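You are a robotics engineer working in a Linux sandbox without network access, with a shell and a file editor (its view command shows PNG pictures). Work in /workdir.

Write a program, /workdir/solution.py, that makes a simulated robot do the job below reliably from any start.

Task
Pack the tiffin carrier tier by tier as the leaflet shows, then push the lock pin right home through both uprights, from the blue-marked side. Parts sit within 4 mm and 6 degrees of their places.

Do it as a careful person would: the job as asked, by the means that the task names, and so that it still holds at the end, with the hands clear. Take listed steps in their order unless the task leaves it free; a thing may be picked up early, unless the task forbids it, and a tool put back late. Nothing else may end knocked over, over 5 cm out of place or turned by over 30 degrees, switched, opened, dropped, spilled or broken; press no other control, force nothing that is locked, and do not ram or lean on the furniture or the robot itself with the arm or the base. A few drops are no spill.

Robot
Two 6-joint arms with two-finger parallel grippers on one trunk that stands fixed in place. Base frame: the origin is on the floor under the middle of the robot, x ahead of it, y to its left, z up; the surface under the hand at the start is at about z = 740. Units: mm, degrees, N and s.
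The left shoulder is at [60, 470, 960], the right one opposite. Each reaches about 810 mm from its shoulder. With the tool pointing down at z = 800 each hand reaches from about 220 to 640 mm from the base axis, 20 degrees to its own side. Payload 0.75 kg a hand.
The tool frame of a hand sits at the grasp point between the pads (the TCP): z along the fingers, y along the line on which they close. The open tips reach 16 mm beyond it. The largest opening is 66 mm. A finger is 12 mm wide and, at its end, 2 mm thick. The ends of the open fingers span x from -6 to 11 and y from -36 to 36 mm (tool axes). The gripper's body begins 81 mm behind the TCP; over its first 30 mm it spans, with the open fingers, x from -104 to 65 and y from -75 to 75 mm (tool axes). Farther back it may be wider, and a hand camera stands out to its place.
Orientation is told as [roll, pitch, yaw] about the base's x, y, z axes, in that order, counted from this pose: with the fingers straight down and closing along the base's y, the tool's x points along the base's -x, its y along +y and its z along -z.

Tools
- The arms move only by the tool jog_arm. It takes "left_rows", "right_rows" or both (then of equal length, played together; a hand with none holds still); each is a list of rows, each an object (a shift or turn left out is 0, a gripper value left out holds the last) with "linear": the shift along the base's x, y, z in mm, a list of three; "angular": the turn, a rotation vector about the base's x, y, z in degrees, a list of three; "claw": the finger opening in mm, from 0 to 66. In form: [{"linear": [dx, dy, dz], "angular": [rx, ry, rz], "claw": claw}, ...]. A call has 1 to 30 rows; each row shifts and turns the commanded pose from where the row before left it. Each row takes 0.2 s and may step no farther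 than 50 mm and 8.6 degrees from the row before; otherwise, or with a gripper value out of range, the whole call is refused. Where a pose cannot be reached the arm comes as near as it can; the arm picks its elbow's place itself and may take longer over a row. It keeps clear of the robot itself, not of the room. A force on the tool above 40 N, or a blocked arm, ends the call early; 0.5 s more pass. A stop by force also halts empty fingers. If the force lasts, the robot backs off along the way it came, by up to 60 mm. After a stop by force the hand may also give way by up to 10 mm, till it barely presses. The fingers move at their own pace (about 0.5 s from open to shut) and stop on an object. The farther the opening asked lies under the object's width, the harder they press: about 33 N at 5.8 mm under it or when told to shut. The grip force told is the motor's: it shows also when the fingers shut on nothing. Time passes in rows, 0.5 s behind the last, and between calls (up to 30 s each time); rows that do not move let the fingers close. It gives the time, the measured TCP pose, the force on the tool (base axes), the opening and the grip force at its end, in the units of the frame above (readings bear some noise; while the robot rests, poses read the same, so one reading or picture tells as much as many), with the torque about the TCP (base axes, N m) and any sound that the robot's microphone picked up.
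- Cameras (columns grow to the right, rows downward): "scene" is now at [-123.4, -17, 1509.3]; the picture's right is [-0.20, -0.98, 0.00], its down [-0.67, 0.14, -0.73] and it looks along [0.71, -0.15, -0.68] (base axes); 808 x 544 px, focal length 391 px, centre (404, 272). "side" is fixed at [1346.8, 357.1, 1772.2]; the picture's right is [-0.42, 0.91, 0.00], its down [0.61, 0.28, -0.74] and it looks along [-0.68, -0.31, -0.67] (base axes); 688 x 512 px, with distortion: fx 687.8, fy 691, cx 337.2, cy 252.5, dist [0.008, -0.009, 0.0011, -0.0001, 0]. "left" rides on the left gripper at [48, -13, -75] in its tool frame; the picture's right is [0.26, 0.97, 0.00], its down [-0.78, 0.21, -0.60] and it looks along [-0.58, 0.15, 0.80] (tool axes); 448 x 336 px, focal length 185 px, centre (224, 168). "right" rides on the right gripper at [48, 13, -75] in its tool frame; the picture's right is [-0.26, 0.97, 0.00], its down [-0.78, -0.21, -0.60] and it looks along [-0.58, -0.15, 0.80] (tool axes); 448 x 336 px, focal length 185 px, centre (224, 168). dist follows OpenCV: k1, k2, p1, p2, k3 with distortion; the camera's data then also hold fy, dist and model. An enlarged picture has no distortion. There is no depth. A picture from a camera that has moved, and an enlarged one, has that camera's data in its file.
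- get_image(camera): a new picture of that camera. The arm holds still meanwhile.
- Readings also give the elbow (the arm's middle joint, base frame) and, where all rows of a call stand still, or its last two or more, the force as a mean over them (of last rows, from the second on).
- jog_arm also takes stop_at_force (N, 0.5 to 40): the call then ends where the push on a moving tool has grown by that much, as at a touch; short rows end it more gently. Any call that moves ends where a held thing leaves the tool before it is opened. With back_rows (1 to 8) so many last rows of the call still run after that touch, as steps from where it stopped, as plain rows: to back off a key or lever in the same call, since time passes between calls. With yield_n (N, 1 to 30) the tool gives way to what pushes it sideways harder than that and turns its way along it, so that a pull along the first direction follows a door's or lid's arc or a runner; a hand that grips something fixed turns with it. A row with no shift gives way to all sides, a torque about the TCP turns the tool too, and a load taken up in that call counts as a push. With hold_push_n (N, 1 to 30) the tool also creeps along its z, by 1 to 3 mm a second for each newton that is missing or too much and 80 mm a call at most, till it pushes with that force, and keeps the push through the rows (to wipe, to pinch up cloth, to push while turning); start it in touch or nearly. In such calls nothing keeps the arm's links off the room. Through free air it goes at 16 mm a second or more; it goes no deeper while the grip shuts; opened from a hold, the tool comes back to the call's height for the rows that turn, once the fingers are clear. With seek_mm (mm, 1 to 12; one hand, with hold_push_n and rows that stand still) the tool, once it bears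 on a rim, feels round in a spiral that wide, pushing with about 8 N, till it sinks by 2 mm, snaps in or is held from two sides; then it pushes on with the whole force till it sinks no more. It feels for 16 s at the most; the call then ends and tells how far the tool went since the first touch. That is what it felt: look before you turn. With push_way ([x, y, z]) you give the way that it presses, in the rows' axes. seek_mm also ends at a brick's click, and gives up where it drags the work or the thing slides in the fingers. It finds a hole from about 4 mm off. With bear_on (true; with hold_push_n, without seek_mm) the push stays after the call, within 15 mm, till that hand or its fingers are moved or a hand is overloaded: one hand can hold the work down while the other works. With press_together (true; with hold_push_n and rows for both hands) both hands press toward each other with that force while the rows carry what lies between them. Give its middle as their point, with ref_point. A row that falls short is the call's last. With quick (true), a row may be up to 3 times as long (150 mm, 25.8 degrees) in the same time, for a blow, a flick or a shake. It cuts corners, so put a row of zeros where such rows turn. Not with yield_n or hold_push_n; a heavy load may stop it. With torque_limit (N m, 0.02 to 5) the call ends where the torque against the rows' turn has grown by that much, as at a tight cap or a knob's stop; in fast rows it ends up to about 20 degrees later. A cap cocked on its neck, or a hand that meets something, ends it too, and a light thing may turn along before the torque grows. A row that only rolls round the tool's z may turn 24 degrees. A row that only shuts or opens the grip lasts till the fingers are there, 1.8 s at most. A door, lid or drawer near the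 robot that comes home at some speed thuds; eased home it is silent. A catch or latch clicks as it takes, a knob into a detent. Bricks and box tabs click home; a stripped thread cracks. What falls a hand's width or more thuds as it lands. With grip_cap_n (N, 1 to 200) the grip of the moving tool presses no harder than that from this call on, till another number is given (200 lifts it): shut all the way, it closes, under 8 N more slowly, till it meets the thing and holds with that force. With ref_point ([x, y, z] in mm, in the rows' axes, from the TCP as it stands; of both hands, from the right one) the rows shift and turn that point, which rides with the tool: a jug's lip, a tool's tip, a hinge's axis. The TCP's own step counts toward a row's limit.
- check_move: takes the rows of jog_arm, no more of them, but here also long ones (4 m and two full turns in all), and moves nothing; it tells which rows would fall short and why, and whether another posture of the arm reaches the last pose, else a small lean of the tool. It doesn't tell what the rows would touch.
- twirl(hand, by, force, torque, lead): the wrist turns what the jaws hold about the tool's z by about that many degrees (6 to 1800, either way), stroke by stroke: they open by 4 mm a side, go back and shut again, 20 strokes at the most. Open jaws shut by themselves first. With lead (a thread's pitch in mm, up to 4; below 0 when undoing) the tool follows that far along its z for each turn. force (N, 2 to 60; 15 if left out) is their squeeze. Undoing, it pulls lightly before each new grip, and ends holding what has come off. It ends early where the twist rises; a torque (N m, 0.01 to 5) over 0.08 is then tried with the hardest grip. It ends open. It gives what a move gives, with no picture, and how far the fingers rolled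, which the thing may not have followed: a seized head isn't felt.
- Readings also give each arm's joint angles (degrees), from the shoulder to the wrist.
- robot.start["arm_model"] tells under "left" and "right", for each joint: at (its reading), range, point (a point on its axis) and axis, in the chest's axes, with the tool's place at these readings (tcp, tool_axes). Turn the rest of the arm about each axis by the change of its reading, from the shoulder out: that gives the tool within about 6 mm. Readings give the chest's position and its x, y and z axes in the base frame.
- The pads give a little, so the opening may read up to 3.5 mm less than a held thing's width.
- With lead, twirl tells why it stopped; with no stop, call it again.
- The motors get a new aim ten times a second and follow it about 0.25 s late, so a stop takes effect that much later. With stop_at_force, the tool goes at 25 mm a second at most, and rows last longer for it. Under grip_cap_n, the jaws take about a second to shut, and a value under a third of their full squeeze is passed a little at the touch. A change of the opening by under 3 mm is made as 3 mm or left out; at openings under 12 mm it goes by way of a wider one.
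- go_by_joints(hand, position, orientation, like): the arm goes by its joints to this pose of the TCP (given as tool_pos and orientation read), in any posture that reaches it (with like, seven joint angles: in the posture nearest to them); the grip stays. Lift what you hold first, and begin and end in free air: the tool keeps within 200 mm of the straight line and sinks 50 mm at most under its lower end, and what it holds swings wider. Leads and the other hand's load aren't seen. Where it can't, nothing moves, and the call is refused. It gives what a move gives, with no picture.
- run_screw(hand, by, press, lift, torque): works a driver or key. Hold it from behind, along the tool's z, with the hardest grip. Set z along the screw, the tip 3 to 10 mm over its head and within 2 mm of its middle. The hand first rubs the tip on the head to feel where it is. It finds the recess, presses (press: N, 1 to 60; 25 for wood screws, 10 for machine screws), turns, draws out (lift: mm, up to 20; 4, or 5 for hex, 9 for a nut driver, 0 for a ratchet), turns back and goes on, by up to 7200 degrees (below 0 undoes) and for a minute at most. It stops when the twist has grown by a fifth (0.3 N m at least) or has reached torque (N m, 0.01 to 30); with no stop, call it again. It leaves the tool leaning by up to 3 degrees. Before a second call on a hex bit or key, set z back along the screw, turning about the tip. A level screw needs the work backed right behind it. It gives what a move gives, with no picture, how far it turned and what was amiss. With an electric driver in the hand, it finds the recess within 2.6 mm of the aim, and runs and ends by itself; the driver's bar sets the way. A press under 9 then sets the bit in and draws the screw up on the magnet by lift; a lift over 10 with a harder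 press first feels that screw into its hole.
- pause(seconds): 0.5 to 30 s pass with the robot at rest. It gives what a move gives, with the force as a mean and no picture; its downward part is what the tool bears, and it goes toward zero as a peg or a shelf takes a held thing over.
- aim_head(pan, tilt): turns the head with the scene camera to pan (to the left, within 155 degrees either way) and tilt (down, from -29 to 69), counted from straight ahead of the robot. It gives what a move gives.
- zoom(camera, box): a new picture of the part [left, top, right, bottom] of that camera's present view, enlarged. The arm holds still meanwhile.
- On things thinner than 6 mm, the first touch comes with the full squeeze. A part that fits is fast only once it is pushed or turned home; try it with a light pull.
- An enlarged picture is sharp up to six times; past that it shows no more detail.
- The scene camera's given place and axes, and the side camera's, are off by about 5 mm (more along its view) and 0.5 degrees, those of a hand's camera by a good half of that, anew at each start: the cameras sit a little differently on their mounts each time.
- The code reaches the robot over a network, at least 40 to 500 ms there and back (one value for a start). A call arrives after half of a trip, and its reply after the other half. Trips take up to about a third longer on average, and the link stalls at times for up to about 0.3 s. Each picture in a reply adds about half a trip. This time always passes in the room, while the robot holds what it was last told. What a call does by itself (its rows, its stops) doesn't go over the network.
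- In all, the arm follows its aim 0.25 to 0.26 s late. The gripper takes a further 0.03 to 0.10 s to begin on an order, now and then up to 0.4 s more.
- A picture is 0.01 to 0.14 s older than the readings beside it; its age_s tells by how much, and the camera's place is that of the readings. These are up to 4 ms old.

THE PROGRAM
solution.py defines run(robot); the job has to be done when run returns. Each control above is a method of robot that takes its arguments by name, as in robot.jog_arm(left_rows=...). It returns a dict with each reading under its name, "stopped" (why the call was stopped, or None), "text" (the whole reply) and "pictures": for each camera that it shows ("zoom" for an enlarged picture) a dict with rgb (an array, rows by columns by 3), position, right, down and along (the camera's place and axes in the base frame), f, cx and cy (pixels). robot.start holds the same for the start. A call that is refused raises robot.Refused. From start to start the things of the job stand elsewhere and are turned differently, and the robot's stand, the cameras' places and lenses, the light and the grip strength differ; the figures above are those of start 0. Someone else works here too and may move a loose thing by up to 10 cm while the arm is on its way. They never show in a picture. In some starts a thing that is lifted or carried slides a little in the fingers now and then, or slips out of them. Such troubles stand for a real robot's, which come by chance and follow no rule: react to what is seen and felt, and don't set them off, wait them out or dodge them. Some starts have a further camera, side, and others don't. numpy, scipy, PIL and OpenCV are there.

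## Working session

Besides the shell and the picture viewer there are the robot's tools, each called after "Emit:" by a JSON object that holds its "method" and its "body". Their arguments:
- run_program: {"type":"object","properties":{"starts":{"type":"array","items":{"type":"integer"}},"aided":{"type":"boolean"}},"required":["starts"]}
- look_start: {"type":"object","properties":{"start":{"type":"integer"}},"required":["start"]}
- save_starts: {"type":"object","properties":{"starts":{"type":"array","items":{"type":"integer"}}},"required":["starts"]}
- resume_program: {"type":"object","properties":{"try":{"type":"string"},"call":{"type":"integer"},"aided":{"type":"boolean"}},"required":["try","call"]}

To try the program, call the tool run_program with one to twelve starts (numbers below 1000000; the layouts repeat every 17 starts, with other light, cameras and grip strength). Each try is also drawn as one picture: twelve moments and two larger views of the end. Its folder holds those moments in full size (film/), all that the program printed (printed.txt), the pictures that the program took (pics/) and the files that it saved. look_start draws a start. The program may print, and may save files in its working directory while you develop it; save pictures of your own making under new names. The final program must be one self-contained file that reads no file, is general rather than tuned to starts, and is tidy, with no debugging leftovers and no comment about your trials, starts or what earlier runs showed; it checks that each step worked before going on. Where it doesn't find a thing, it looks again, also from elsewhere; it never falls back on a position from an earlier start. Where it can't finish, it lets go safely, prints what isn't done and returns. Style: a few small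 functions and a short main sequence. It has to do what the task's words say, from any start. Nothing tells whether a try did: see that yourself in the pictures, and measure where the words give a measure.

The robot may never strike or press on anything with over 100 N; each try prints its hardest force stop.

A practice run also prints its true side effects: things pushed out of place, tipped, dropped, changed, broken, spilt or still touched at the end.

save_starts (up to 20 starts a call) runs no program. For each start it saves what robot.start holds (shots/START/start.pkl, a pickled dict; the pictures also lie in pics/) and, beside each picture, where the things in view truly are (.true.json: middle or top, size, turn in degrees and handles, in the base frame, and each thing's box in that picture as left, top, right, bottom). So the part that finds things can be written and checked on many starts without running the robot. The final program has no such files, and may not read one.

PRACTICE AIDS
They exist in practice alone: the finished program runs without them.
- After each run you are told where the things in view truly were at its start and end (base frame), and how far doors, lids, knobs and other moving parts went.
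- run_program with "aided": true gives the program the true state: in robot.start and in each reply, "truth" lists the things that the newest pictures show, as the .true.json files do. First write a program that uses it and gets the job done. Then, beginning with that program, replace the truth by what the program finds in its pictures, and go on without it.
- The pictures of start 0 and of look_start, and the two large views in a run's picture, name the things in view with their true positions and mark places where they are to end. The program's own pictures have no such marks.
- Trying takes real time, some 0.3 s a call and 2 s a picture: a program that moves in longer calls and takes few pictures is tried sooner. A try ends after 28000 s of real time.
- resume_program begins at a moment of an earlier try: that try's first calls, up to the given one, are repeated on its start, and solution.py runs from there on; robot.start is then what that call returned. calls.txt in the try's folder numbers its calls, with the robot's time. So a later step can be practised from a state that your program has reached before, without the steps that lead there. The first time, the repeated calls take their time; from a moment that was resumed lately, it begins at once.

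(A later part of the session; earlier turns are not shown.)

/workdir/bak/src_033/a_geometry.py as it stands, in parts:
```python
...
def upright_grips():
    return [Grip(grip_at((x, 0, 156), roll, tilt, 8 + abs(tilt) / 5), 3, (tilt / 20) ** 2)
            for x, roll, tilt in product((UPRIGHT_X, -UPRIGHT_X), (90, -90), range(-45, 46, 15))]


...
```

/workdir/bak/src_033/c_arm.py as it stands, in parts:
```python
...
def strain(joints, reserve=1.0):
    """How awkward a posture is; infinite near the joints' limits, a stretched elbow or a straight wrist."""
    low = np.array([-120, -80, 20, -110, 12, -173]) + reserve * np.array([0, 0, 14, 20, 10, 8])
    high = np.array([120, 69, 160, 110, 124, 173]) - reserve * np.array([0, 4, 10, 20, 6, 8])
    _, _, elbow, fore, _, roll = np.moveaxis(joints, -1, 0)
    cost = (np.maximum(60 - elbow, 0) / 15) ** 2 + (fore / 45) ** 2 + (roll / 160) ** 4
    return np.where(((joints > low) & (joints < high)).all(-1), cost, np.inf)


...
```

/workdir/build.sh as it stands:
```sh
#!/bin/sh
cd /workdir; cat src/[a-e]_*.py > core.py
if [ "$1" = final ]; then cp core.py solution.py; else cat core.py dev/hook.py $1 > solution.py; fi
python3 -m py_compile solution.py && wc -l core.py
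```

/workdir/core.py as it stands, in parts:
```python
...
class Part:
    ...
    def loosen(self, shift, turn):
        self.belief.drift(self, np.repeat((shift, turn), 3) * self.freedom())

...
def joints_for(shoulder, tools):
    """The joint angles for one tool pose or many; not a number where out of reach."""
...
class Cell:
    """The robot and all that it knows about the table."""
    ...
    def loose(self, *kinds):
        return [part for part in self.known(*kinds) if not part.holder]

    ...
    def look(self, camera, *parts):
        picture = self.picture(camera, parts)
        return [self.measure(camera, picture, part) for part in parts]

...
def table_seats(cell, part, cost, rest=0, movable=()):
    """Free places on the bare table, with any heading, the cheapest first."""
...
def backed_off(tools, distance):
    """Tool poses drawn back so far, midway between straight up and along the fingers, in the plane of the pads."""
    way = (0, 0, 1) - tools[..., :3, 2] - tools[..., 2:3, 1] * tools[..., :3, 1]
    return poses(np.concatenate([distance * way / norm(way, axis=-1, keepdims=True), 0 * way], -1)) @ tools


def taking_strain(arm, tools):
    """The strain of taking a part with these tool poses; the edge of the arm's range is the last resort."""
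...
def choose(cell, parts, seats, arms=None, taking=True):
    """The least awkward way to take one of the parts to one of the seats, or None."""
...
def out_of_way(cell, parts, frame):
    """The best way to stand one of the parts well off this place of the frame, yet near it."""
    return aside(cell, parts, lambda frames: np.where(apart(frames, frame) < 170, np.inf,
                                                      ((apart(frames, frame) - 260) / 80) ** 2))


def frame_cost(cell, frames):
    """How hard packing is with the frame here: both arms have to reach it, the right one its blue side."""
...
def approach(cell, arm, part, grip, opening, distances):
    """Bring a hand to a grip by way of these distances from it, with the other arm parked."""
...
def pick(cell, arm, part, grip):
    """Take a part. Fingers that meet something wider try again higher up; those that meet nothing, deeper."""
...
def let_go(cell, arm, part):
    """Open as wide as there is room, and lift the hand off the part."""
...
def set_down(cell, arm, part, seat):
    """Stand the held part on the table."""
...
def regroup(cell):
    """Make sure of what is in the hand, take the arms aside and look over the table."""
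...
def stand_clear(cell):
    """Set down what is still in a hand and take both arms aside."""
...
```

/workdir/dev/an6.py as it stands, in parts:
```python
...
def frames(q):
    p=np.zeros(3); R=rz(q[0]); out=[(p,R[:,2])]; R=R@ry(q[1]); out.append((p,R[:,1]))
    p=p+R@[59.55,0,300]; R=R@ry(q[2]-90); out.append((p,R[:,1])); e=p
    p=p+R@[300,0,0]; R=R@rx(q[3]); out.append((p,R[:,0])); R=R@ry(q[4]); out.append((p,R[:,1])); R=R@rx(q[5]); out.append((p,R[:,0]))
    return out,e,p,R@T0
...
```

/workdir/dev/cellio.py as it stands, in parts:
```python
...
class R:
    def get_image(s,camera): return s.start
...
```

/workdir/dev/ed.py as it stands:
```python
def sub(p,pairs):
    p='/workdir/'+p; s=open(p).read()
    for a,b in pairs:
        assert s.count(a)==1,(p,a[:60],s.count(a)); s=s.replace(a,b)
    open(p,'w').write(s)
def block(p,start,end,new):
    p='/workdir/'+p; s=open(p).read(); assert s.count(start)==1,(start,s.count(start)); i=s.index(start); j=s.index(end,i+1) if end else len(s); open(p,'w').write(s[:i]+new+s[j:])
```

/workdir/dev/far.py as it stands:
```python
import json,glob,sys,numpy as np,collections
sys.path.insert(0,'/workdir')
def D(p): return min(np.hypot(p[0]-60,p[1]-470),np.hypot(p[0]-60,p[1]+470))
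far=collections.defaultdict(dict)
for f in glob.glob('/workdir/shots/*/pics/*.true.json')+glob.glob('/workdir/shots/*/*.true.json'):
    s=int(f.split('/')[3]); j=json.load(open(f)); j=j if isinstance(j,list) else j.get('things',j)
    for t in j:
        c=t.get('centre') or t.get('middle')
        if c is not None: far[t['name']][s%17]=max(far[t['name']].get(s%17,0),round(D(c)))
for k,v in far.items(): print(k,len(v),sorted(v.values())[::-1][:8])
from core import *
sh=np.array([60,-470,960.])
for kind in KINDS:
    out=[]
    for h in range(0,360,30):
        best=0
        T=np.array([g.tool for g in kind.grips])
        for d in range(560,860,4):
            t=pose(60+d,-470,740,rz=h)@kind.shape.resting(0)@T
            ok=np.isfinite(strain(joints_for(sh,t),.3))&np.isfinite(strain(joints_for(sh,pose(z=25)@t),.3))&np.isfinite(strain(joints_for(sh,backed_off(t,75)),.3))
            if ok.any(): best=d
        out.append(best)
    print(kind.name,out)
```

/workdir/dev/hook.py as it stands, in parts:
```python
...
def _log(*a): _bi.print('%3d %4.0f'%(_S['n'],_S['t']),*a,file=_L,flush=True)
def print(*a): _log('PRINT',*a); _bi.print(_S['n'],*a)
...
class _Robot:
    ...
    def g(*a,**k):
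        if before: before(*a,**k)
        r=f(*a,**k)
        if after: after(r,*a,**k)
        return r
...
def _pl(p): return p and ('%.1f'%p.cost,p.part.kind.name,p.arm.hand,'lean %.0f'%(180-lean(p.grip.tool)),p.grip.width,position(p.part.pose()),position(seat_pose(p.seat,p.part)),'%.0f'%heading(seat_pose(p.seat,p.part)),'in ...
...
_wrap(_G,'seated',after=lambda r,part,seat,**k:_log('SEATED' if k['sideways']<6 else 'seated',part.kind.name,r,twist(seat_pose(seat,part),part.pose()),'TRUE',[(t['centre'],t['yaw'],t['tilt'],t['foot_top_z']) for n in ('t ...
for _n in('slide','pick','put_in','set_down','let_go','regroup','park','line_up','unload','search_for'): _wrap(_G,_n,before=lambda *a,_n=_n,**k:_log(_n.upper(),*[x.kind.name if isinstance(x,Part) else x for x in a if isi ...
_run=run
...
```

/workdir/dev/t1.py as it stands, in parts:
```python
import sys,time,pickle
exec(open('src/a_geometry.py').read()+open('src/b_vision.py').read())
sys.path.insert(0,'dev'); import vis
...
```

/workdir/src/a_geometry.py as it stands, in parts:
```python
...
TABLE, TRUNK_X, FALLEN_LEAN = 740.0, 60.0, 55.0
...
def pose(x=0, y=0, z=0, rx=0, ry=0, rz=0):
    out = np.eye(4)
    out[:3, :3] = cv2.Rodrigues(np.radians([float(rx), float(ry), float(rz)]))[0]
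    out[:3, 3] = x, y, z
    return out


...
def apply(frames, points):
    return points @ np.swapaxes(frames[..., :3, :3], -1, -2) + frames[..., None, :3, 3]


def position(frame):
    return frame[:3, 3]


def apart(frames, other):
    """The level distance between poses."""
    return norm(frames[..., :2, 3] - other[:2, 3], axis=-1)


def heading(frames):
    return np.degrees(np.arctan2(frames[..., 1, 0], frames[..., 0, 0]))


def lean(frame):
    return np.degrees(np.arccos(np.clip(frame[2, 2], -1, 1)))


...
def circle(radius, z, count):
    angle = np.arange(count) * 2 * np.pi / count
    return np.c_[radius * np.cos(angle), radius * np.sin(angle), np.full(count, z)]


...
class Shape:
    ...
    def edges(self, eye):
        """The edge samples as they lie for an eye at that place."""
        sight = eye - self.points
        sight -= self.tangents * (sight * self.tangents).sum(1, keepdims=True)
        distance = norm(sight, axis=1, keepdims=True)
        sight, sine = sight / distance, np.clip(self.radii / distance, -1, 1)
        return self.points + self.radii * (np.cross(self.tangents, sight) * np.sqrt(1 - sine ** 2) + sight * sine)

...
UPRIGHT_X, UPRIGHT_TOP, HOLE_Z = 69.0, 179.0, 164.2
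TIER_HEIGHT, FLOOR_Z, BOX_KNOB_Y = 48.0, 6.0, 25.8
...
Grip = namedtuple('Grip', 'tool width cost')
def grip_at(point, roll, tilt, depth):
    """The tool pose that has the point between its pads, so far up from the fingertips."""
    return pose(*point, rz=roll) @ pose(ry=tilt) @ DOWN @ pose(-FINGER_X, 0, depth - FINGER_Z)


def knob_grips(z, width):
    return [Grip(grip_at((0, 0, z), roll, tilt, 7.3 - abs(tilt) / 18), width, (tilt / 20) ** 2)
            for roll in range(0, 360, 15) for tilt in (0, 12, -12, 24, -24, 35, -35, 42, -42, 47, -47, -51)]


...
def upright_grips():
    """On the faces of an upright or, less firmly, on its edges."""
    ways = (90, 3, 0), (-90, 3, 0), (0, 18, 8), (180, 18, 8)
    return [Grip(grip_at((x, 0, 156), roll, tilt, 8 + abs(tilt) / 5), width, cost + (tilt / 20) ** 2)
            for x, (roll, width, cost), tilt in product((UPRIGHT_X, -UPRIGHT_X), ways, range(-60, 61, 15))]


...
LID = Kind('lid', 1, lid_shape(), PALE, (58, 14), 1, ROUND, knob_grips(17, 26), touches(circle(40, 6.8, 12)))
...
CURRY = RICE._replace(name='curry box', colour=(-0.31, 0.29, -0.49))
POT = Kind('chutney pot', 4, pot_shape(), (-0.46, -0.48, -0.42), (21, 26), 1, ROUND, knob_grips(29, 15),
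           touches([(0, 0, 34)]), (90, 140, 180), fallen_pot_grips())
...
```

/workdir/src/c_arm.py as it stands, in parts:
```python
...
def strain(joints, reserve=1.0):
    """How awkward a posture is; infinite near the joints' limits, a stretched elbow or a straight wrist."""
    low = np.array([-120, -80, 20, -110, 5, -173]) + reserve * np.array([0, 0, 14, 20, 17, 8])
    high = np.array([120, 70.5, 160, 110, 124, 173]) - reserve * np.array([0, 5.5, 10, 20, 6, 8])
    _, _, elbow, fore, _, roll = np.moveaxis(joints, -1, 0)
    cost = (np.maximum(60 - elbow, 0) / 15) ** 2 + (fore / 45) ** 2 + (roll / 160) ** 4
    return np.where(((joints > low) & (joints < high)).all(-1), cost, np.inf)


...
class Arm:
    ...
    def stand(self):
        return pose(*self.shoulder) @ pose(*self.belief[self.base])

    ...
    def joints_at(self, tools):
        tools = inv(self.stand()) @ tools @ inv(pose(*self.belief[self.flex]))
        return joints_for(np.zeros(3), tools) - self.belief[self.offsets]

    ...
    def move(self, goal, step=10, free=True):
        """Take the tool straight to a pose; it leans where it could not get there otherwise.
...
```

```bash
cd /workdir && grep -v -E "scene/|find|tight" runs/035_start103/log.txt | sed -n '1,80p' | cut -c1-210; grep "rice box" runs/035_start103/log.txt | head -12 | cut -c1-200
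```

```text
  4  416 REGROUP
  4  416 PARK
  4  416 PARK
 25  416 SURVEY missing ['frame'] fences 1533
 25  416   choose rice box 1 None 
 25  416 PLAN None None
 25  416 PRINT no plan
 25  416 REGROUP
 25  416 PARK
 25  416 PARK
 45  416 SURVEY missing ['frame'] fences 1551
 45  416   choose chutney pot 1 ('5.3', 'chutney pot', 'right', 'lean 45', 0, array([ 669.1, -288.2,  743.6]), array([ 626. , -301. ,  743.6]), '0', 'table 0.0') 
 45  416 PLAN ('5.3', 'chutney pot', 'right', 'lean 45', 0, array([ 669.1, -288.2,  743.6]), array([ 626. , -301. ,  743.6]), '0', 'table 0.0') [-5.7 -1.5 51.3]
 45  416 SLIDE chutney pot
 45  416 PARK
 47  524  move right 47 to [ 666.1 -295.3  866.6] miss [-2.3  5.3  0.2] [-0.2  0.4 -0.1] q [14. 46. 58.  6. 51. -1.] F [-0.7, 0.0, 3.2] o 32.7
 48  525  claw 16 15.7
 49  525    fingers True sc 0.91 n 74 d [-0.8 -0.1  0.8  0.1 -0.1 -0.1] 
 50  528  claw 1 0.0
 51  528    right/chutney pot True sc 0.66 n 128 d [ 1.1 -0.5  7.6 -1.2 -1.2  0.7] err [-2.6  1.2 -2.5] h-0.0 l21.1/21
 52  531  move right 7 to [ 673.2 -297.1  827.1] miss [-1.7 -2.7 -1.4] [ 0.4  0.1 -0. ] q [15. 50. 58.  5. 47. -2.] F [-16.1, -4.4, 2.6] o 0.0
 53  533  move right 3 to [ 674.2 -294.6  827.8] miss [-0.7 -0.2 -0.8] [-0.2  0.2  0.1] q [15. 51. 57.  6. 47. -3.] F [-17.1, -4.3, 1.3] o 0.0
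 54  533    right/chutney pot True sc 0.60 n 126 d [-0.9  0.5 -0.3 -0.  -0.1 -0.4] err [-3.7  1.7 -1.7] h-0.0 l21.2/21
 55  536  move right 6 to [ 679.  -291.2  803. ] miss [ 0.1 -1.1 -0.1] [-0.1 -0.   0.1] q [15. 54. 55.  6. 45. -2.] F [-16.2, -4.4, 2.9] o 0.0
 56  536    right/chutney pot True sc 0.60 n 126 d [-0.2 -0.1  0.   0.1 -0.1  0. ] err [-3.9  1.7 -1.6] h-0.0 l21.2/21
 57  539  move right 3 to [ 680.3 -289.2  799.9] miss [ 1.1  0.5 -0.3] [-0.   0.   0.1] q [15. 55. 54.  5. 45. -2.] F [-15.3, -4.9, 2.8] o 0.0
 58  542  move right 6 to [ 683.3 -289.1  793.2] miss [ 3.2 -0.1  6.8] [ 0.2 -1.1 -0.1] q [15. 56. 55.  5. 43. -2.] F [0.6, 0.7, 5.9] o 0.0
 59  546  move right 15 to [ 637.2 -305.8  784.8] miss [ 0.2 -3.9 -1.5] [ 0.1 -0.1  0.3] q [15. 47. 74.  7. 34. -4.] F [13.8, 4.0, -5.3] o 0.0
 60  550  move right 14 to [ 637.5 -301.   830.3] miss [ 0.4  0.9 -1.1] [0.3 0.1 0.3] q [15. 42. 72.  6. 40. -2.] F [-1.4, -0.9, -5.3] o 0.0
 60  550 REGROUP
 60  550 PARK
 60  550 PARK
 62  562  move right 48 to [ 206.7 -600.2 1090.5] miss [-3.3 -0.3  0.5] [ 0.3  0.1 -0.1] q [-41. -37. 117.  -1.  90.  -2.] F [3.9, -2.4, 3.7] o 0.0
 82  562 SURVEY missing ['frame'] fences 1524
 82  562   choose lid 1 ('1.0', 'lid', 'left', 'lean 20', 0, array([605.7, 236.7, 745.7]), array([564.3, 254.4, 745.7]), '0', 'table 0.0') 
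 82  562 PLAN ('1.0', 'lid', 'left', 'lean 20', 0, array([605.7, 236.7, 745.7]), array([564.3, 254.4, 745.7]), '0', 'table 0.0') [-18.3 -35.6  24.9]
 82  562 SLIDE lid
 82  562 PARK
 84  612  move left 46 to [575.4 207.4 844.7] miss [-0.6 -0.1  0.2] [ 0.2 -0.  -0. ] q [-27.  39.  75.  -2.  46.   4.] F [1.7, -0.9, 4.3] o 19.4
 85  613  claw 16 15.4
 86  613    fingers True sc 0.86 n 74 d [ 5.2 -3.4 -4.9 -0.1  0.   0.2] 
 87  616  claw 1 0.0
 88  616    left/lid True sc 0.91 n 135 d [ 5.5  0.1  0.2  1.8  0.4 -1.6] err [ 1.4  1.7 -4.1] h0.0 l0.1/0
 89  619  move left 7 to [586.7 202.7 803.9] miss [ 1.8 -0.3 -0.3] [-0.3  0.  -0. ] q [-27.  46.  69.   0.  45.   5.] F [-10.8, 5.5, 2.2] o 0.0
 90  619    left/lid True sc 0.85 n 116 d [ 0.1  0.1 -0.2  0.1  0.2 -0.1] err [ 1.5  1.7 -4.1] h0.0 l0.2/0
 91  622  move left 6 to [588.4 201.6 777.3] miss [-0.7  0.9 -0.3] [0.1 0.2 0. ] q [-27.  50.  69.  -1.  43.   6.] F [-11.8, 4.9, 3.1] o 0.0
 92  622    left/lid True sc 0.84 n 81 d [ 0.2 -0.2  0.2 -0.3 -0.1 -0. ] err [ 1.7  1.8 -4.3] h0.0 l0.1/0
 93  626  move left 7 to [595.1 198.9 772.3] miss [ 4.7 -1.3 11.6] [-0.2 -1.2  0.1] q [-27.  51.  68.  -1.  41.   6.] F [-7.6, 4.1, 9.5] o 0.0
 94  630  move left 15 to [556.5 215.1 772.7] miss [ 7.4 -2.7 11.9] [-0.1 -2.   0.1] q [-27.  43.  83.  -1.  33.   6.] F [10.5, -5.0, 1.0] o 0.0
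 95  634  move left 11 to [546.3 219.5 804.6] miss [-2.7  1.7 -1.1] [ 0.   0.3 -0.3] q [-27.  39.  84.  -1.  39.   5.] F [8.9, -3.5, -4.2] o 0.0
 95  634 REGROUP
 95  634 PARK
 97  645  move left 44 to [ 207.7  599.1 1089.5] miss [-2.5 -1.1 -0.5] [-0.1 -0.1 -0.6] q [ 40. -37. 117.   1.  91.   0.] F [2.1, -1.2, 1.3] o 0.0
 97  645 PARK
117  645 SURVEY missing ['frame'] fences 1542
117  645 PARK
117  645 PARK
117  645 END real 246 cpu 127
 18  416    find scene rice box [613.6 532.9 745. ] x1 False sc 0.37 0.36 0.35 n 182 d [-1.2  0.3 -0.2  0.   0.1  0.1] 
 19  416    find scene rice box [226.9 294.4 745. ] x1 True sc 0.62 0.62 0.61 n 158 d [-1.6  6.1  7.9 16.4  3.3 -1. ] err [-104.   311.3   -4.1] h158.4 l18.8/0
 20  416    find scene rice box [ 749.8 -130.6  745. ] x1 True sc 0.72 0.72 0.72 n 179 d [ 0.7 -6.5 -2.6  0.1 -0.   2.3] err [-11.4   2.8   4.6] h0.6 l0.0/0
 25  416   choose rice box 1 None 
 32  416    scene/rice box True sc 0.60 n 160 d [ 0.4 -1.   3.  -0.1  0.2  0.1] err [-104.9  311.6   -2.9] h158.5 l19.0/0
 33  416    scene/rice box True sc 0.72 n 180 d [ 0.3 -1.2 -1.1  0.  -0.  -0. ] err [-11.    2.7   4.7] h0.6 l0.0/0
 69  562    scene/rice box True sc 0.61 n 160 d [ 0.1 -0.4  1.1 -0.   0.1 -0. ] err [-105.4  311.9   -2.2] h158.5 l19.1/0
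 70  562    scene/rice box True sc 0.72 n 180 d [ 0.1 -0.5 -0.4  0.1 -0.1 -0. ] err [-11.1   2.9   4.8] h0.6 l0.0/0
104  645    scene/rice box True sc 0.60 n 160 d [-0.  -0.3  0.7 -0.   0.2  0. ] err [-107.1  312.1   -2.4] h158.6 l19.2/0
105  645    scene/rice box True sc 0.72 n 180 d [ 0.1 -0.4 -0.3  0.  -0.  -0. ] err [-12.2   3.7   4.4] h0.6 l0.0/0
```

```bash
cd /workdir && cat > dev/slide.py <<'EOF'


def _where(name):
    return [(t['centre'], t['yaw'], t['tilt']) for t in _S['truth'].get(name, [])]


def _run(robot):
    cell = Cell(robot)
    regroup(cell)
    for kind, name, press, roll, opening in ((LID, 'tiffin lid', 22, 0, 1), (CURRY, 'curry box', 20, 0, 1), (CURRY, 'curry box', 12, 14, 60), (CURRY, 'curry box', 12, -14, 60)):
        try:
            part = max(cell.loose(kind), key=lambda p: p.pose()[0, 3])
            arm = cell.arms[kind is CURRY]
            x, y, _ = position(part.pose()) - arm.shoulder
            az = np.degrees(np.arctan2(y, x))
            spots = apply(part.pose(), circle(40, 6.8, 24) if kind is LID else circle(41, 21, 24)[2:11] - (0, BOX_KNOB_Y, 0))
            spot = spots[np.argmin(spots[:, :2] @ (x, y))]
            if roll:
                spot = apply(part.pose(), np.array([[38 * s, -10, 21.] for s in (1, -1)]))
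                spot = spot[np.argmax(np.sign(roll) * spot[:, :2] @ (-y, x))]
            opts = [grip_at(spot, az, -40, 0) @ pose(2.5, rz=r) @ pose(-8, s * (opening - 1) / 2) for r in (roll, -roll) for s in (1, -1)]
            def other_tip(tool):
                tips = apply(tool, np.array([[8, s * opening / 2, 16.4] for s in (1, -1)]))
                return tips[np.argmax(norm(tips - spot, axis=1))]
            opts = [t for t in opts if not roll or other_tip(t)[2] < spot[2] and np.sign(roll) * (other_tip(t) - spot)[:2] @ (-y, x) > 0]
            tool = opts[0]
            grip = Grip(inv(part.pose()) @ tool, 0, 0)
            way = pose(*-35 * np.array([x, y]) / np.hypot(x, y))
            approach(cell, arm, part, grip, opening, (35, 8, 5))
            _log('BEFORE', _where(name), spot, other_tip(tool))
            pressing = pose(z=-press) @ part.pose() @ grip.tool
            for goal in (pressing, way @ pressing, pose(z=55) @ way @ pressing):
                arm.move(goal, step=4, free=False)
                cell.look(arm.camera, part) if goal[2, 3] < 800 else robot.get_image(camera='scene')
                _log('AFTER', _where(name))
            cell.stale = True
            part.loosen(15, 5)
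            regroup(cell)
        except Trouble as t:
            print('T', t); regroup(cell)
    stand_clear(cell)
EOF
./build.sh dev/slide.py
```

```text
1779 core.py
```

Emit:
{"method": "resume_program", "body": {"try": "034_start103", "call": 212, "aided": true}}

```text
start 103: the program ran to its end; ended at 671 s after 138 calls; force stops 0; side effects: none; picture: runs/036_start103/film.png
truly, at the start (base frame, mm): tiffin frame middle [535.0, 14.0, 829.0], turned -37.0 degrees; green tier middle [461.0, 228.0, 773.0], turned 48.0 degrees; rice box middle [667.0, -165.0, 766.0], turned 72.0 degrees; rice box middle [675.0, -396.0, 764.0], turned -34.0 degrees; yellow tier middle [455.0, 373.0, 773.0], turned -42.0 degrees; chutney pot middle [526.0, -484.0, 757.0], turned -173.0 degrees; chutney pot middle [477.0, -234.0, 766.0], turned -90.0 degrees; chutney pot middle [477.0, -306.0, 766.0], turned -90.0 degrees; chutney pot middle [677.0, -289.0, 763.0], turned 92.0 degrees; red tier middle [600.0, 380.0, 773.0], turned 48.0 degrees; curry box middle [554.0, -201.0, 766.0], turned -90.0 degrees; curry box middle [554.0, -339.0, 766.0], turned -90.0 degrees; tiffin lid middle [607.0, 234.0, 762.0], turned -87.0 degrees; lock pin middle [413.0, -272.0, 761.0], turned 91.0 degrees; tier board middle [531.0, 304.0, 744.0], turned -87.0 degrees
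truly, at the end (base frame, mm): tiffin frame middle [401.0, -40.0, 829.0], turned -90.0 degrees; green tier middle [401.0, -39.0, 768.0], turned -91.0 degrees; rice box middle [755.0, -132.0, 757.0], turned 71.0 degrees; rice box middle [373.0, -38.0, 767.0], turned 89.0 degrees; yellow tier middle [455.0, 373.0, 773.0], turned -42.0 degrees; chutney pot middle [526.0, -484.0, 757.0], turned -173.0 degrees; chutney pot middle [477.0, -234.0, 766.0], turned -90.0 degrees; chutney pot middle [477.0, -306.0, 766.0], turned -90.0 degrees; chutney pot middle [677.0, -289.0, 763.0], turned 92.0 degrees; red tier middle [600.0, 380.0, 773.0], turned 48.0 degrees; curry box middle [554.0, -201.0, 766.0], turned -90.0 degrees; curry box middle [554.0, -339.0, 766.0], turned -90.0 degrees; tiffin lid middle [607.0, 234.0, 762.0], turned -87.0 degrees; lock pin middle [413.0, -272.0, 761.0], turned 90.0 degrees
31 T the left arm cannot reach that far
59 T the right arm cannot reach that far
89 T the right arm cannot reach that far
116 T the right arm cannot reach that far
```

```bash
cd /workdir && grep -v -E "scene/|find|tight" runs/036_start103/log.txt | sed -n '1,50p' | cut -c1-210
```

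```text
  4  416 REGROUP
  4  416 PARK
  4  416 PARK
 25  416 SURVEY missing ['frame'] fences 1533
 25  416 PARK
 27  481  move left 37 to [541.2 268.6 839.9] miss [-2.1  0.3 -0.3] [0.1 0.2 0.1] q [-23.  25. 110.  -6.   5.   6.] F [2.0, -0.8, 3.6] o 19.4
 28  482  claw 16 15.4
 29  482    fingers True sc 0.86 n 74 d [ 5.  -3.4 -4.8 -0.1  0.   0.2] 
 30  485  claw 1 0.0
 31  485    left/lid True sc 0.81 n 160 d [ 3.7 -1.4 -2.4  2.2  0.2 -2.1] err [ 1.   1.9 -4.6] h0.0 l0.1/0
 31  485 PRINT T the left arm cannot reach that far
 31  485 REGROUP
 31  485 PARK
 33  496  move left 39 to [ 209.2  602.3 1092.5] miss [-1.   2.1  2.6] [-0.5 -0.3 -0.2] q [ 40. -36. 116.   2.  91.   1.] F [4.0, 2.5, 4.0] o 0.0
 33  496 PARK
 53  496 SURVEY missing ['frame'] fences 1524
 53  496 PARK
 55  531  move right 39 to [ 513.3 -249.2  854.8] miss [-3.8  1.6 -1.1] [ 0.1  0.5 -0.3] q [ 25.  21. 113.  20.   7. -23.] F [2.1, -1.4, 3.4] o 32.7
 56  532  claw 16 15.7
 57  532    fingers True sc 0.91 n 74 d [-0.9 -0.4  0.6  0.1 -0.1 -0.1] 
 58  535  claw 1 0.0
 59  535    right/curry box True sc 0.78 n 171 d [-1.6  0.7  7.7  1.5 -0.5  0.9] err [-3.3  0.3 -1.1] h-0.7 l0.1/0
 59  535 PRINT T the right arm cannot reach that far
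 59  535 REGROUP
 59  535 PARK
 59  535 PARK
 61  546  move right 39 to [ 211.6 -595.5 1091.6] miss [1.6 4.4 1.5] [-1.7 -0.1 -1.2] q [-42. -38. 117.   2.  90.  -4.] F [3.3, -2.1, 4.1] o 0.0
 81  546 SURVEY missing ['frame'] fences 1524
 81  546 PARK
 83  582  move right 40 to [ 492.1 -268.   845.2] miss [-1.6  7.3 -4.9] [-0.3  0.4  0. ] q [ 29.  18. 120. -73.   8.  68.] F [0.3, 1.4, 1.7] o 0.0
 84  583  claw 16 15.9
 85  585  claw 60 59.9
 86  585    right/curry box True sc 0.74 n 168 d [-5.5 -3.9  1.2 -0.3  0.6  0.7] err [-3.8  0.5 -0.8] h-0.4 l0.0/0
 87  588  move right 6 to [ 504.5 -276.4  812.5] miss [-2.3 -2.5 -2.3] [0.2 0.9 0.2] q [  27.   24.  119. -101.    6.   95.] F [-5.9, -2.4, 4.9] o 59.9
 88  590  move right 3 to [ 506.8 -275.2  814.5] miss [-0.1 -1.1 -0.2] [-0.   0.   0.1] q [  27.   24.  118. -108.    6.  102.] F [-5.2, -1.3, 4.3] o 59.9
 89  590    right/curry box True sc 0.75 n 153 d [-0.4 -0.5 -0.1 -0.  -0.  -0.1] err [-3.9  0.5 -0.8] h-0.4 l0.1/0
 89  590 PRINT T the right arm cannot reach that far
 89  590 REGROUP
 89  590 PARK
 89  590 PARK
 91  602  move right 42 to [ 203.4 -600.8 1090.7] miss [-6.8 -1.   0.7] [ 1.  -0.8  0.9] q [-42. -38. 118.  -2.  89.  -1.] F [4.7, -1.2, 3.1] o 59.9
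111  602 SURVEY missing ['frame'] fences 1524
111  602 PARK
113  635  move right 37 to [ 520.6 -285.8  848. ] miss [-2.5  2.7 -3.4] [ 0.5  0.4 -0. ] q [ 20.  20. 116.  48.   6. -42.] F [2.1, 0.1, 2.8] o 59.9
114  637  claw 16 15.9
115  639  claw 60 59.7
116  639    right/curry box True sc 0.81 n 172 d [ 0.2 -0.8  0.5 -0.3 -0.   0. ] err [-2.6  0.2 -1.3] h-0.8 l0.2/0
116  639 PRINT T the right arm cannot reach that far
116  639 REGROUP
116  639 PARK
```

```bash
cd /workdir && sed -i 's/grip_at(spot, az, -40, 0)/grip_at(spot, az, -20, 0)/; s/((LID, .tiffin lid., 22, 0, 1), (CURRY, .curry box., 20, 0, 1), (CURRY, .curry box., 12, 14, 60), (CURRY, .curry box., 12, -14, 60))/((LID, "tiffin lid", 20, 0, 1), (CURRY, "curry box", 18, 0, 1), (CURRY, "curry box", 10, 25, 60), (CURRY, "curry box", 10, -25, 60))/' dev/slide.py && sed -i 's/for r in (roll, -roll) for s/for r in (roll, -roll) for s/' dev/slide.py && grep -n "for kind, name" dev/slide.py && ./build.sh dev/slide.py
```

```text
10:    for kind, name, press, roll, opening in ((LID, "tiffin lid", 20, 0, 1), (CURRY, "curry box", 18, 0, 1), (CURRY, "curry box", 10, 25, 60), (CURRY, "curry box", 10, -25, 60)):
1779 core.py
```

Emit:
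{"method": "resume_program", "body": {"try": "034_start103", "call": 212, "aided": true}}

```text
start 103: the program ran to its end; ended at 754 s after 179 calls; force stops 0; side effects: none; picture: runs/037_start103/film.png
truly, at the start (base frame, mm): tiffin frame middle [535.0, 14.0, 829.0], turned -37.0 degrees; green tier middle [461.0, 228.0, 773.0], turned 48.0 degrees; rice box middle [667.0, -165.0, 766.0], turned 72.0 degrees; rice box middle [675.0, -396.0, 764.0], turned -34.0 degrees; yellow tier middle [455.0, 373.0, 773.0], turned -42.0 degrees; chutney pot middle [526.0, -484.0, 757.0], turned -173.0 degrees; chutney pot middle [477.0, -234.0, 766.0], turned -90.0 degrees; chutney pot middle [477.0, -306.0, 766.0], turned -90.0 degrees; chutney pot middle [677.0, -289.0, 763.0], turned 92.0 degrees; red tier middle [600.0, 380.0, 773.0], turned 48.0 degrees; curry box middle [554.0, -201.0, 766.0], turned -90.0 degrees; curry box middle [554.0, -339.0, 766.0], turned -90.0 degrees; tiffin lid middle [607.0, 234.0, 762.0], turned -87.0 degrees; lock pin middle [413.0, -272.0, 761.0], turned 91.0 degrees; tier board middle [531.0, 304.0, 744.0], turned -87.0 degrees
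truly, at the end (base frame, mm): tiffin frame middle [401.0, -40.0, 829.0], turned -90.0 degrees; green tier middle [401.0, -39.0, 768.0], turned -91.0 degrees; rice box middle [755.0, -132.0, 757.0], turned 71.0 degrees; rice box middle [373.0, -38.0, 767.0], turned 89.0 degrees; yellow tier middle [455.0, 373.0, 773.0], turned -42.0 degrees; chutney pot middle [526.0, -484.0, 757.0], turned -173.0 degrees; chutney pot middle [469.0, -233.0, 766.0], turned -101.0 degrees; chutney pot middle [477.0, -306.0, 766.0], turned -90.0 degrees; chutney pot middle [677.0, -289.0, 763.0], turned 92.0 degrees; red tier middle [600.0, 380.0, 773.0], turned 48.0 degrees; curry box middle [554.0, -203.0, 766.0], turned -92.0 degrees; curry box middle [555.0, -339.0, 766.0], turned -91.0 degrees; tiffin lid middle [605.0, 235.0, 762.0], turned -87.0 degrees; lock pin middle [413.0, -272.0, 761.0], turned 90.0 degrees
```

```bash
cd /workdir && grep -E -A6 "BEFORE" runs/037_start103/log.txt | grep -E "BEFORE|AFTER|move" | cut -c1-230; grep -E "AFTER" runs/037_start103/log.txt | cut -c1-200
```

```text
 36  483 BEFORE [([607.0, 234.0, 762.0], -87.0, 0)] [571.  256.5 752. ] [571.2 257.  752. ]
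 37  486  move left 9 to [585.4 253.4 771.6] miss [10.3 -2.  22.8] [-0.3 -2.5 -0.4] q [-23.  44.  82.   1.  32.   1.] F [-12.6, 7.1, 19.7] o 0.0
 38  486 AFTER [([608.0, 233.0, 762.0], -87.0, 0)]
 39  492  move left 15 to [557.5 262.5 771.3] miss [14.6 -6.6 22.5] [-0.2 -3.6  0.1] q [-23.  39.  92.   1.  25.   2.] F [10.7, -4.5, 5.3] o 0.0
 40  492 AFTER [([605.0, 235.0, 762.0], -87.0, 0)]
 75  558 BEFORE [([554.0, -201.0, 766.0], -90.0, 0), ([554.0, -339.0, 766.0], -90.0, 0)] [ 543.2 -236.   767.6] [ 543.  -235.6  767.6]
 76  561  move right 8 to [ 550.6 -231.3  784.7] miss [ 7.7  3.3 15.3] [ 0.4 -1.7 -0.3] q [26. 39. 89.  0. 30. -4.] F [-9.1, -5.0, 18.4] o 0.0
 77  561 AFTER [([555.0, -201.0, 766.0], -90.0, 0), ([554.0, -339.0, 766.0], -90.0, 0)]
 78  566  move right 14 to [ 518.3 -244.5  783.6] miss [ 6.1  7.  14.3] [ 0.  -2.1 -0.2] q [26. 34. 99.  1. 24. -5.] F [7.6, 5.4, 4.5] o 0.0
 79  566 AFTER [([544.0, -203.0, 775.0], -91.0, 25), ([554.0, -339.0, 766.0], -90.0, 0)]
113  632 BEFORE [([554.0, -203.0, 766.0], -92.0, 0), ([554.0, -339.0, 766.0], -90.0, 0)] [ 538.5 -300.6  767.4] [ 501.7 -254.6  758.8]
114  635  move right 7 to [ 522.9 -272.7  780.2] miss [4.1 1.  7.7] [ 0.1 -0.8  0.1] q [ 25.  33. 100.  -8.  25. -10.] F [-8.1, -2.5, 9.7] o 59.9
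115  635 AFTER [([554.0, -203.0, 766.0], -92.0, 0), ([555.0, -339.0, 766.0], -90.0, 0)]
116  640  move right 12 to [ 488.9 -282.7  778. ] miss [3.8 0.1 5.5] [ 0.5 -1.   0.4] q [ 26.  29. 110. -11.  20.  -6.] F [9.3, 2.6, -1.1] o 59.7
117  640 AFTER [([554.0, -203.0, 766.0], -92.0, 0), ([554.0, -339.0, 766.0], -90.0, 0)]
151  706 BEFORE [([554.0, -203.0, 766.0], -92.0, 0), ([554.0, -339.0, 766.0], -90.0, 0)] [ 535.3 -239.7  769.3] [ 540.5 -298.4  760.7]
152  709  move right 7 to [ 549.3 -268.1  789.2] miss [ 8.1  3.4 17.1] [-0.6 -1.8 -0. ] q [22. 36. 94.  5. 28. 13.] F [-12.5, -5.0, 18.7] o 59.7
153  709 AFTER [([554.0, -203.0, 766.0], -92.0, 0), ([555.0, -338.0, 767.0], -91.0, 2)]
154  714  move right 14 to [ 520.4 -280.6  788.4] miss [ 9.8  7.8 16.3] [-0.7 -2.4 -0.7] q [ 22.  31. 103.   6.  23.  10.] F [7.0, 4.0, 5.9] o 59.4
155  714 AFTER [([554.0, -203.0, 766.0], -92.0, 0), ([547.0, -339.0, 773.0], -90.0, 20)]
 38  486 AFTER [([608.0, 233.0, 762.0], -87.0, 0)]
 40  492 AFTER [([605.0, 235.0, 762.0], -87.0, 0)]
 42  496 AFTER [([605.0, 235.0, 762.0], -87.0, 0)]
 77  561 AFTER [([555.0, -201.0, 766.0], -90.0, 0), ([554.0, -339.0, 766.0], -90.0, 0)]
 79  566 AFTER [([544.0, -203.0, 775.0], -91.0, 25), ([554.0, -339.0, 766.0], -90.0, 0)]
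 81  570 AFTER [([554.0, -203.0, 766.0], -92.0, 0), ([554.0, -339.0, 766.0], -90.0, 0)]
115  635 AFTER [([554.0, -203.0, 766.0], -92.0, 0), ([555.0, -339.0, 766.0], -90.0, 0)]
117  640 AFTER [([554.0, -203.0, 766.0], -92.0, 0), ([554.0, -339.0, 766.0], -90.0, 0)]
119  644 AFTER [([554.0, -203.0, 766.0], -92.0, 0), ([554.0, -339.0, 766.0], -90.0, 0)]
153  709 AFTER [([554.0, -203.0, 766.0], -92.0, 0), ([555.0, -338.0, 767.0], -91.0, 2)]
155  714 AFTER [([554.0, -203.0, 766.0], -92.0, 0), ([547.0, -339.0, 773.0], -90.0, 20)]
157  718 AFTER [([554.0, -203.0, 766.0], -92.0, 0), ([555.0, -339.0, 766.0], -91.0, 0)]
```

```bash
cd /workdir && cp bak/src_033/*.py src/ && python3 - <<'EOF'
import sys; sys.path.insert(0,'dev')
from ed import sub
sub('src/a_geometry.py',[
("""    return [Grip(grip_at((x, 0, 156), roll, tilt, 8 + abs(tilt) / 5), 3, (tilt / 20) ** 2)
            for x, roll, tilt in product((UPRIGHT_X, -UPRIGHT_X), (90, -90), range(-45, 46, 15))]
""","""    \"\"\"On the faces of an upright or, less firmly, on its edges.\"\"\"
    ways = (90, 3, 0), (-90, 3, 0), (0, 18, 9), (180, 18, 9)
    return [Grip(grip_at((x, 0, 156), roll, tilt, 8 + abs(tilt) / 5), width, cost + (tilt / 20) ** 2)
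            for x, (roll, width, cost), tilt in product((UPRIGHT_X, -UPRIGHT_X), ways, range(-45, 46, 15))]
""")])
sub('dev/hook.py',[("for _n in('slide','pick',","for _n in('pick',")])
EOF
./build.sh; cat > dev/far2.py <<'EOF'
import sys; sys.path.insert(0,'/workdir')
from core import *
sh=np.array([60,-470,960.])
for q2,q5,tilts in ((67.8,15,(-47,-51)),(68.8,15,(-47,-51)),(68.8,12,(-47,-51,-53)),(69.4,12,(-47,-51,-53)),(69.4,10,(-47,-51,-53,-55)),(69.7,7,(-47,-51,-53,-55,-57))):
  out=[]
  for z,dep in ((29,0),(30,2),(17,0),(19,2)):
    best=0
    for tilt in tilts:
        for d in range(700,780):
            t=pose(60+d,-470,740)@grip_at((0,0,z),0,tilt,7.3-abs(tilt)/18-dep)
            J=joints_for(sh,np.array([t,pose(z=25)@t,backed_off(t,75)]))
            if (J[:,1]<q2).all() and (J[:,4]>q5).all() and (abs(J[:,3])<90).all() and (J[:,2]>24).all() and d>best: best,bt=d,tilt
    out.append((best,bt))
  print(q2,q5,out)
EOF
python3 dev/far2.py
```

```text
1736 core.py
67.8 15 [(734, -47), (737, -47), (730, -47), (733, -47)]
68.8 15 [(737, -47), (746, -51), (733, -47), (736, -47)]
68.8 12 [(743, -51), (746, -51), (738, -51), (741, -51)]
69.4 12 [(745, -51), (750, -53), (740, -51), (743, -51)]
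69.4 10 [(747, -53), (750, -53), (740, -51), (743, -51)]
69.7 7 [(750, -55), (753, -55), (743, -53), (746, -53)]
```

```bash
cd /workdir && python3 - <<'EOF'
import sys; sys.path.insert(0,'dev')
from ed import sub
sub('src/a_geometry.py',[
("""    return [Grip(grip_at((0, 0, z), roll, tilt, 7.3 - abs(tilt) / 18), width, (tilt / 20) ** 2)
            for roll in range(0, 360, 15) for tilt in (0, 12, -12, 24, -24, 35, -35, 42, -42, 47, -47, -51)]
""","""    \"\"\"Upright or tilted; for the longest reach, with the very tips.\"\"\"
    ways = [(z, tilt, 7.3 - abs(tilt) / 18, 0) for tilt in (0, 12, -12, 24, -24, 35, -35, 42, -42, 47, -47, -51)]
    return [Grip(grip_at((0, 0, height), roll, tilt, depth), width, cost + (tilt / 20) ** 2)
            for roll, (height, tilt, depth, cost) in product(range(0, 360, 15), ways + [(z + 2, -52, 2.5, 12)])]
""")])
sub('src/c_arm.py',[("""np.array([120, 69, 160, 110, 124, 173]) - reserve * np.array([0, 4, 10, 20, 6, 8])""","""np.array([120, 70.5, 160, 110, 124, 173]) - reserve * np.array([0, 5.5, 10, 20, 6, 8])"""),
("""np.array([-120, -80, 20, -110, 12, -173]) + reserve * np.array([0, 0, 14, 20, 10, 8])""","""np.array([-120, -80, 20, -110, 7, -173]) + reserve * np.array([0, 0, 14, 20, 15, 8])""")])
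EOF
cat > dev/stretch.py <<'EOF'


def _where(name):
    return [(t['centre'], t['yaw'], t['tilt']) for t in _S['truth'].get(name, [])]


def _run(robot):
    cell = Cell(robot)
    regroup(cell)
    arm = cell.arms[1]
    # the frame, by its edges
    frame = cell.frame
    grips = [g for g in frame.kind.grips if g.width == 18]
    for want in (0, 40):
        tools = np.array([frame.pose() @ g.tool for g in grips])
        costs = taking_strain(arm, tools) + [abs(180 - lean(g.tool) - want) / 3 for g in grips]
        grip = grips[costs.argmin()]
        _log('FRAME GRIP', costs.min(), 180 - lean(grip.tool))
        try:
            pick(cell, arm, frame, grip)
            _log('HELD', _where('tiffin frame'))
            seats = table_seats(cell, frame, lambda frames: frame_cost(cell, frames) if want else abs(apart(frames, arm.stand()) - 680) / 20 + abs(heading(frames) - 45) / 10 + abs(frames[..., 1, 3] - 0) / 30)
            plan = choose(cell, [frame], seats)
            set_down(cell, arm, frame, plan.seat)
            _log('DOWN', _where('tiffin frame'))
        except Trouble as t:
            print('T', t)
        regroup(cell)
    for kind, name, place in ((CURRY, 'curry box', (790, -330)), (POT, 'chutney pot', (790, -560))):
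        try:
            part = max(cell.loose(kind), key=lambda p: p.pose()[0, 3])
            far = [g for g in kind.grips if g.cost > 12]
            way = np.r_[place] - arm.shoulder[:2]
            az = np.degrees(np.arctan2(way[1], way[0]))
            def to(D): return pose(*arm.shoulder[:2] + way / norm(way) * D, TABLE)
            saved = part.kind
            seats = table_seats(cell, part, lambda frames: apart(frames, to(690)) / 10)
            plan = choose(cell, [part], seats[:60]); pick(cell, arm, part, plan.grip)
            set_down(cell, arm, part, choose(cell, [part], seats[:60]).seat); regroup(cell)
            grip = min(far, key=lambda g: abs(arm.joints_at(part.pose() @ g.tool)[5] + arm.joints_at(part.pose() @ g.tool)[3]) if np.isfinite(arm.joints_at(part.pose() @ g.tool)).all() else 999)
            grips = [g for g in kind.grips if 5.4 < g.cost < 5.6 and taking_strain(arm, (part.pose() @ g.tool)[None])[0] < 99]
            grip = min(grips, key=lambda g: taking_strain(arm, (part.pose() @ g.tool)[None])[0])
            pick(cell, arm, part, grip)
            x, y, _ = position(part.pose()) - arm.shoulder
            D = np.hypot(x, y)
            goal = pose(x / D * (743 - D), y / D * (743 - D), TABLE + 1 - part.pose()[2, 3]) @ arm.pose()
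            arm.move(pose(z=15) @ goal, step=5); arm.move(goal, step=4, free=False); let_go(cell, arm, part)
            regroup(cell)
            _log('FAR', _where(name))
            plan = out_of_way(cell, [part], cell.frame.pose())
            _log('PLAN', _pl(plan))
            pick(cell, arm, part, plan.grip)
            _log('HELD', _where(name))
            set_down(cell, arm, part, out_of_way(cell, [part], cell.frame.pose()).seat)
            _log('DOWN', _where(name))
        except (Trouble, AttributeError, ValueError) as t:
            print('T', t)
        regroup(cell)
    stand_clear(cell)
EOF
./build.sh dev/stretch.py; python3 dev/far.py | tail -9
```

```text
1738 core.py
frame [800, 764, 748, 728, 748, 764, 800, 764, 748, 728, 748, 764]
green tier [688, 688, 688, 688, 688, 688, 688, 688, 688, 688, 688, 688]
yellow tier [688, 688, 688, 688, 688, 688, 688, 688, 688, 688, 688, 688]
red tier [688, 688, 688, 688, 688, 688, 688, 688, 688, 688, 688, 688]
lid [736, 736, 736, 736, 736, 736, 736, 736, 736, 736, 736, 736]
curry box [744, 744, 744, 744, 744, 744, 744, 748, 748, 748, 748, 748]
rice box [744, 744, 744, 744, 744, 744, 744, 748, 748, 748, 748, 748]
chutney pot [744, 744, 744, 744, 744, 744, 744, 744, 744, 744, 744, 744]
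lock pin [700, 684, 636, 596, 636, 680, 692, 680, 636, 596, 636, 684]
```

Emit:
{"method": "run_program", "body": {"starts": [103,109], "aided": true}}

```text
start 103: the program ran to its end; ended at 279 s after 165 calls; force stops 0; side effects: none; picture: runs/038_start103/film.png
truly, at the start (base frame, mm): tiffin frame middle [535.0, 14.0, 829.0], turned -37.0 degrees; green tier middle [461.0, 228.0, 773.0], turned 48.0 degrees; rice box middle [667.0, -165.0, 766.0], turned 72.0 degrees; rice box middle [675.0, -396.0, 764.0], turned -34.0 degrees; yellow tier middle [455.0, 373.0, 773.0], turned -42.0 degrees; chutney pot middle [526.0, -484.0, 757.0], turned -173.0 degrees; chutney pot middle [477.0, -234.0, 766.0], turned -90.0 degrees; chutney pot middle [477.0, -306.0, 766.0], turned -90.0 degrees; chutney pot middle [677.0, -289.0, 763.0], turned 92.0 degrees; red tier middle [600.0, 380.0, 773.0], turned 48.0 degrees; curry box middle [554.0, -201.0, 766.0], turned -90.0 degrees; curry box middle [554.0, -339.0, 766.0], turned -90.0 degrees; tiffin lid middle [607.0, 234.0, 762.0], turned -87.0 degrees; lock pin middle [413.0, -272.0, 761.0], turned 91.0 degrees; tier board middle [531.0, 304.0, 744.0], turned -87.0 degrees
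truly, at the end (base frame, mm): tiffin frame middle [535.0, 14.0, 829.0], turned -37.0 degrees; green tier middle [461.0, 228.0, 773.0], turned 48.0 degrees; rice box middle [667.0, -165.0, 766.0], turned 72.0 degrees; rice box middle [675.0, -396.0, 764.0], turned -34.0 degrees; yellow tier middle [455.0, 373.0, 773.0], turned -42.0 degrees; chutney pot middle [526.0, -484.0, 757.0], turned -173.0 degrees; chutney pot middle [477.0, -234.0, 766.0], turned -90.0 degrees; chutney pot middle [477.0, -306.0, 766.0], turned -90.0 degrees; chutney pot middle [713.0, -270.0, 757.0], turned 122.0 degrees; red tier middle [600.0, 380.0, 773.0], turned 48.0 degrees; curry box middle [554.0, -201.0, 766.0], turned -90.0 degrees; curry box middle [688.0, -311.0, 764.0], turned 147.0 degrees; tiffin lid middle [607.0, 234.0, 762.0], turned -87.0 degrees; lock pin middle [413.0, -272.0, 761.0], turned 86.0 degrees
22 T the right arm cannot reach that far
37 T the right arm cannot reach that far
108 T the right arm cannot reach that far
127 T the chutney pot is not under the hand

start 109: the program ran to its end; ended at 435 s after 251 calls; force stops 0; side effects: none; picture: runs/038_start109/film.png
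truly, at the start (base frame, mm): tiffin frame middle [547.0, -54.0, 829.0], turned 81.0 degrees; green tier middle [402.0, 187.0, 773.0], turned 45.0 degrees; rice box middle [632.0, -288.0, 764.0], turned -4.0 degrees; rice box middle [597.0, -379.0, 766.0], turned -25.0 degrees; yellow tier middle [402.0, 333.0, 773.0], turned -45.0 degrees; chutney pot middle [602.0, -176.0, 764.0], turned -120.0 degrees; chutney pot middle [427.0, -284.0, 766.0], turned -90.0 degrees; chutney pot middle [471.0, -351.0, 766.0], turned -155.0 degrees; chutney pot middle [377.0, -503.0, 757.0], turned 81.0 degrees; red tier middle [548.0, 333.0, 773.0], turned 45.0 degrees; curry box middle [504.0, -251.0, 766.0], turned -90.0 degrees; curry box middle [493.0, -502.0, 762.0], turned -87.0 degrees; tiffin lid middle [548.0, 187.0, 762.0], turned -90.0 degrees; lock pin middle [363.0, -322.0, 761.0], turned 87.0 degrees; pot board middle [475.0, -320.0, 750.0], turned -90.0 degrees; tier board middle [475.0, 260.0, 744.0], turned -90.0 degrees
truly, at the end (base frame, mm): tiffin frame middle [363.0, -32.0, 829.0], turned -31.0 degrees; green tier middle [402.0, 187.0, 773.0], turned 45.0 degrees; rice box middle [632.0, -288.0, 764.0], turned -4.0 degrees; rice box middle [597.0, -379.0, 766.0], turned -25.0 degrees; yellow tier middle [402.0, 333.0, 773.0], turned -45.0 degrees; chutney pot middle [605.0, -171.0, 762.0], turned -127.0 degrees; chutney pot middle [427.0, -284.0, 766.0], turned -90.0 degrees; chutney pot middle [471.0, -351.0, 766.0], turned -155.0 degrees; chutney pot middle [377.0, -503.0, 757.0], turned 81.0 degrees; red tier middle [548.0, 333.0, 773.0], turned 45.0 degrees; curry box middle [571.0, -156.0, 774.0], turned -121.0 degrees; curry box middle [493.0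, -502.0, 762.0], turned -87.0 degrees; tiffin lid middle [548.0, 187.0, 762.0], turned -90.0 degrees; lock pin middle [363.0, -322.0, 761.0], turned 86.0 degrees
189 T the right arm cannot reach that far
213 T the chutney pot is not under the hand
```

```bash
cd /workdir; for s in 103 109; do echo == $s; grep -E "FRAME GRIP|HELD|DOWN |FAR|PRINT|PLAN|PICK| claw " runs/038_start$s/log.txt | cut -c1-220; done
```

```text
== 103
 22   19 FRAME GRIP inf 45.0
 22   19 PICK frame
 22   19 PRINT T the right arm cannot reach that far
 37   19 FRAME GRIP inf 45.0
 37   19 PICK frame
 37   19 PRINT T the right arm cannot reach that far
 52   19 PICK curry box
 55   87  claw 31 31.1
 62   97  claw 0 13.8
 64  100 SET_DOWN curry box
 75  122  claw 33 32.7
 95  138 PICK curry box
 98  163  claw 31 32.7
105  174  claw 0 13.8
108  182 PRINT T the right arm cannot reach that far
124  186 PICK chutney pot
126  205  claw 31 30.8
127  205 PRINT T the chutney pot is not under the hand
127  205 SET_DOWN curry box
139  234  claw 33 33.8
== 109
 28   22 FRAME GRIP 7.011551989972578 14.999999999999972
 28   22 PICK frame
 31   71  claw 34 34.0
 38   80  claw 0 17.6
 40   82 HELD [([542.0, -63.0, 839.0], 82.0, 8)]
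 40   82 SET_DOWN frame
 51  101  claw 36 35.7
 54  104 DOWN [([546.0, 4.0, 829.0], 45.0, 0)]
 76  114 FRAME GRIP 3.338940908243894 30.0
 76  114 PICK frame
 79  146  claw 34 35.7
 86  156  claw 0 17.6
 88  158 HELD [([538.0, -3.0, 838.0], 45.0, 7)]
 88  158 SET_DOWN frame
 99  178  claw 36 35.7
102  182 DOWN [([363.0, -32.0, 829.0], -31.0, 0)]
124  195 PICK curry box
127  225  claw 31 30.7
136  237  claw 0 13.7
138  240 SET_DOWN curry box
149  258  claw 33 32.8
178  274 PICK curry box
181  323  claw 31 32.8
187  331  claw 0 13.7
189  333 PRINT T the right arm cannot reach that far
209  337 PICK chutney pot
212  375  claw 31 30.7
213  375 PRINT T the chutney pot is not under the hand
213  375 SET_DOWN curry box
224  394  claw 33 33.6
```

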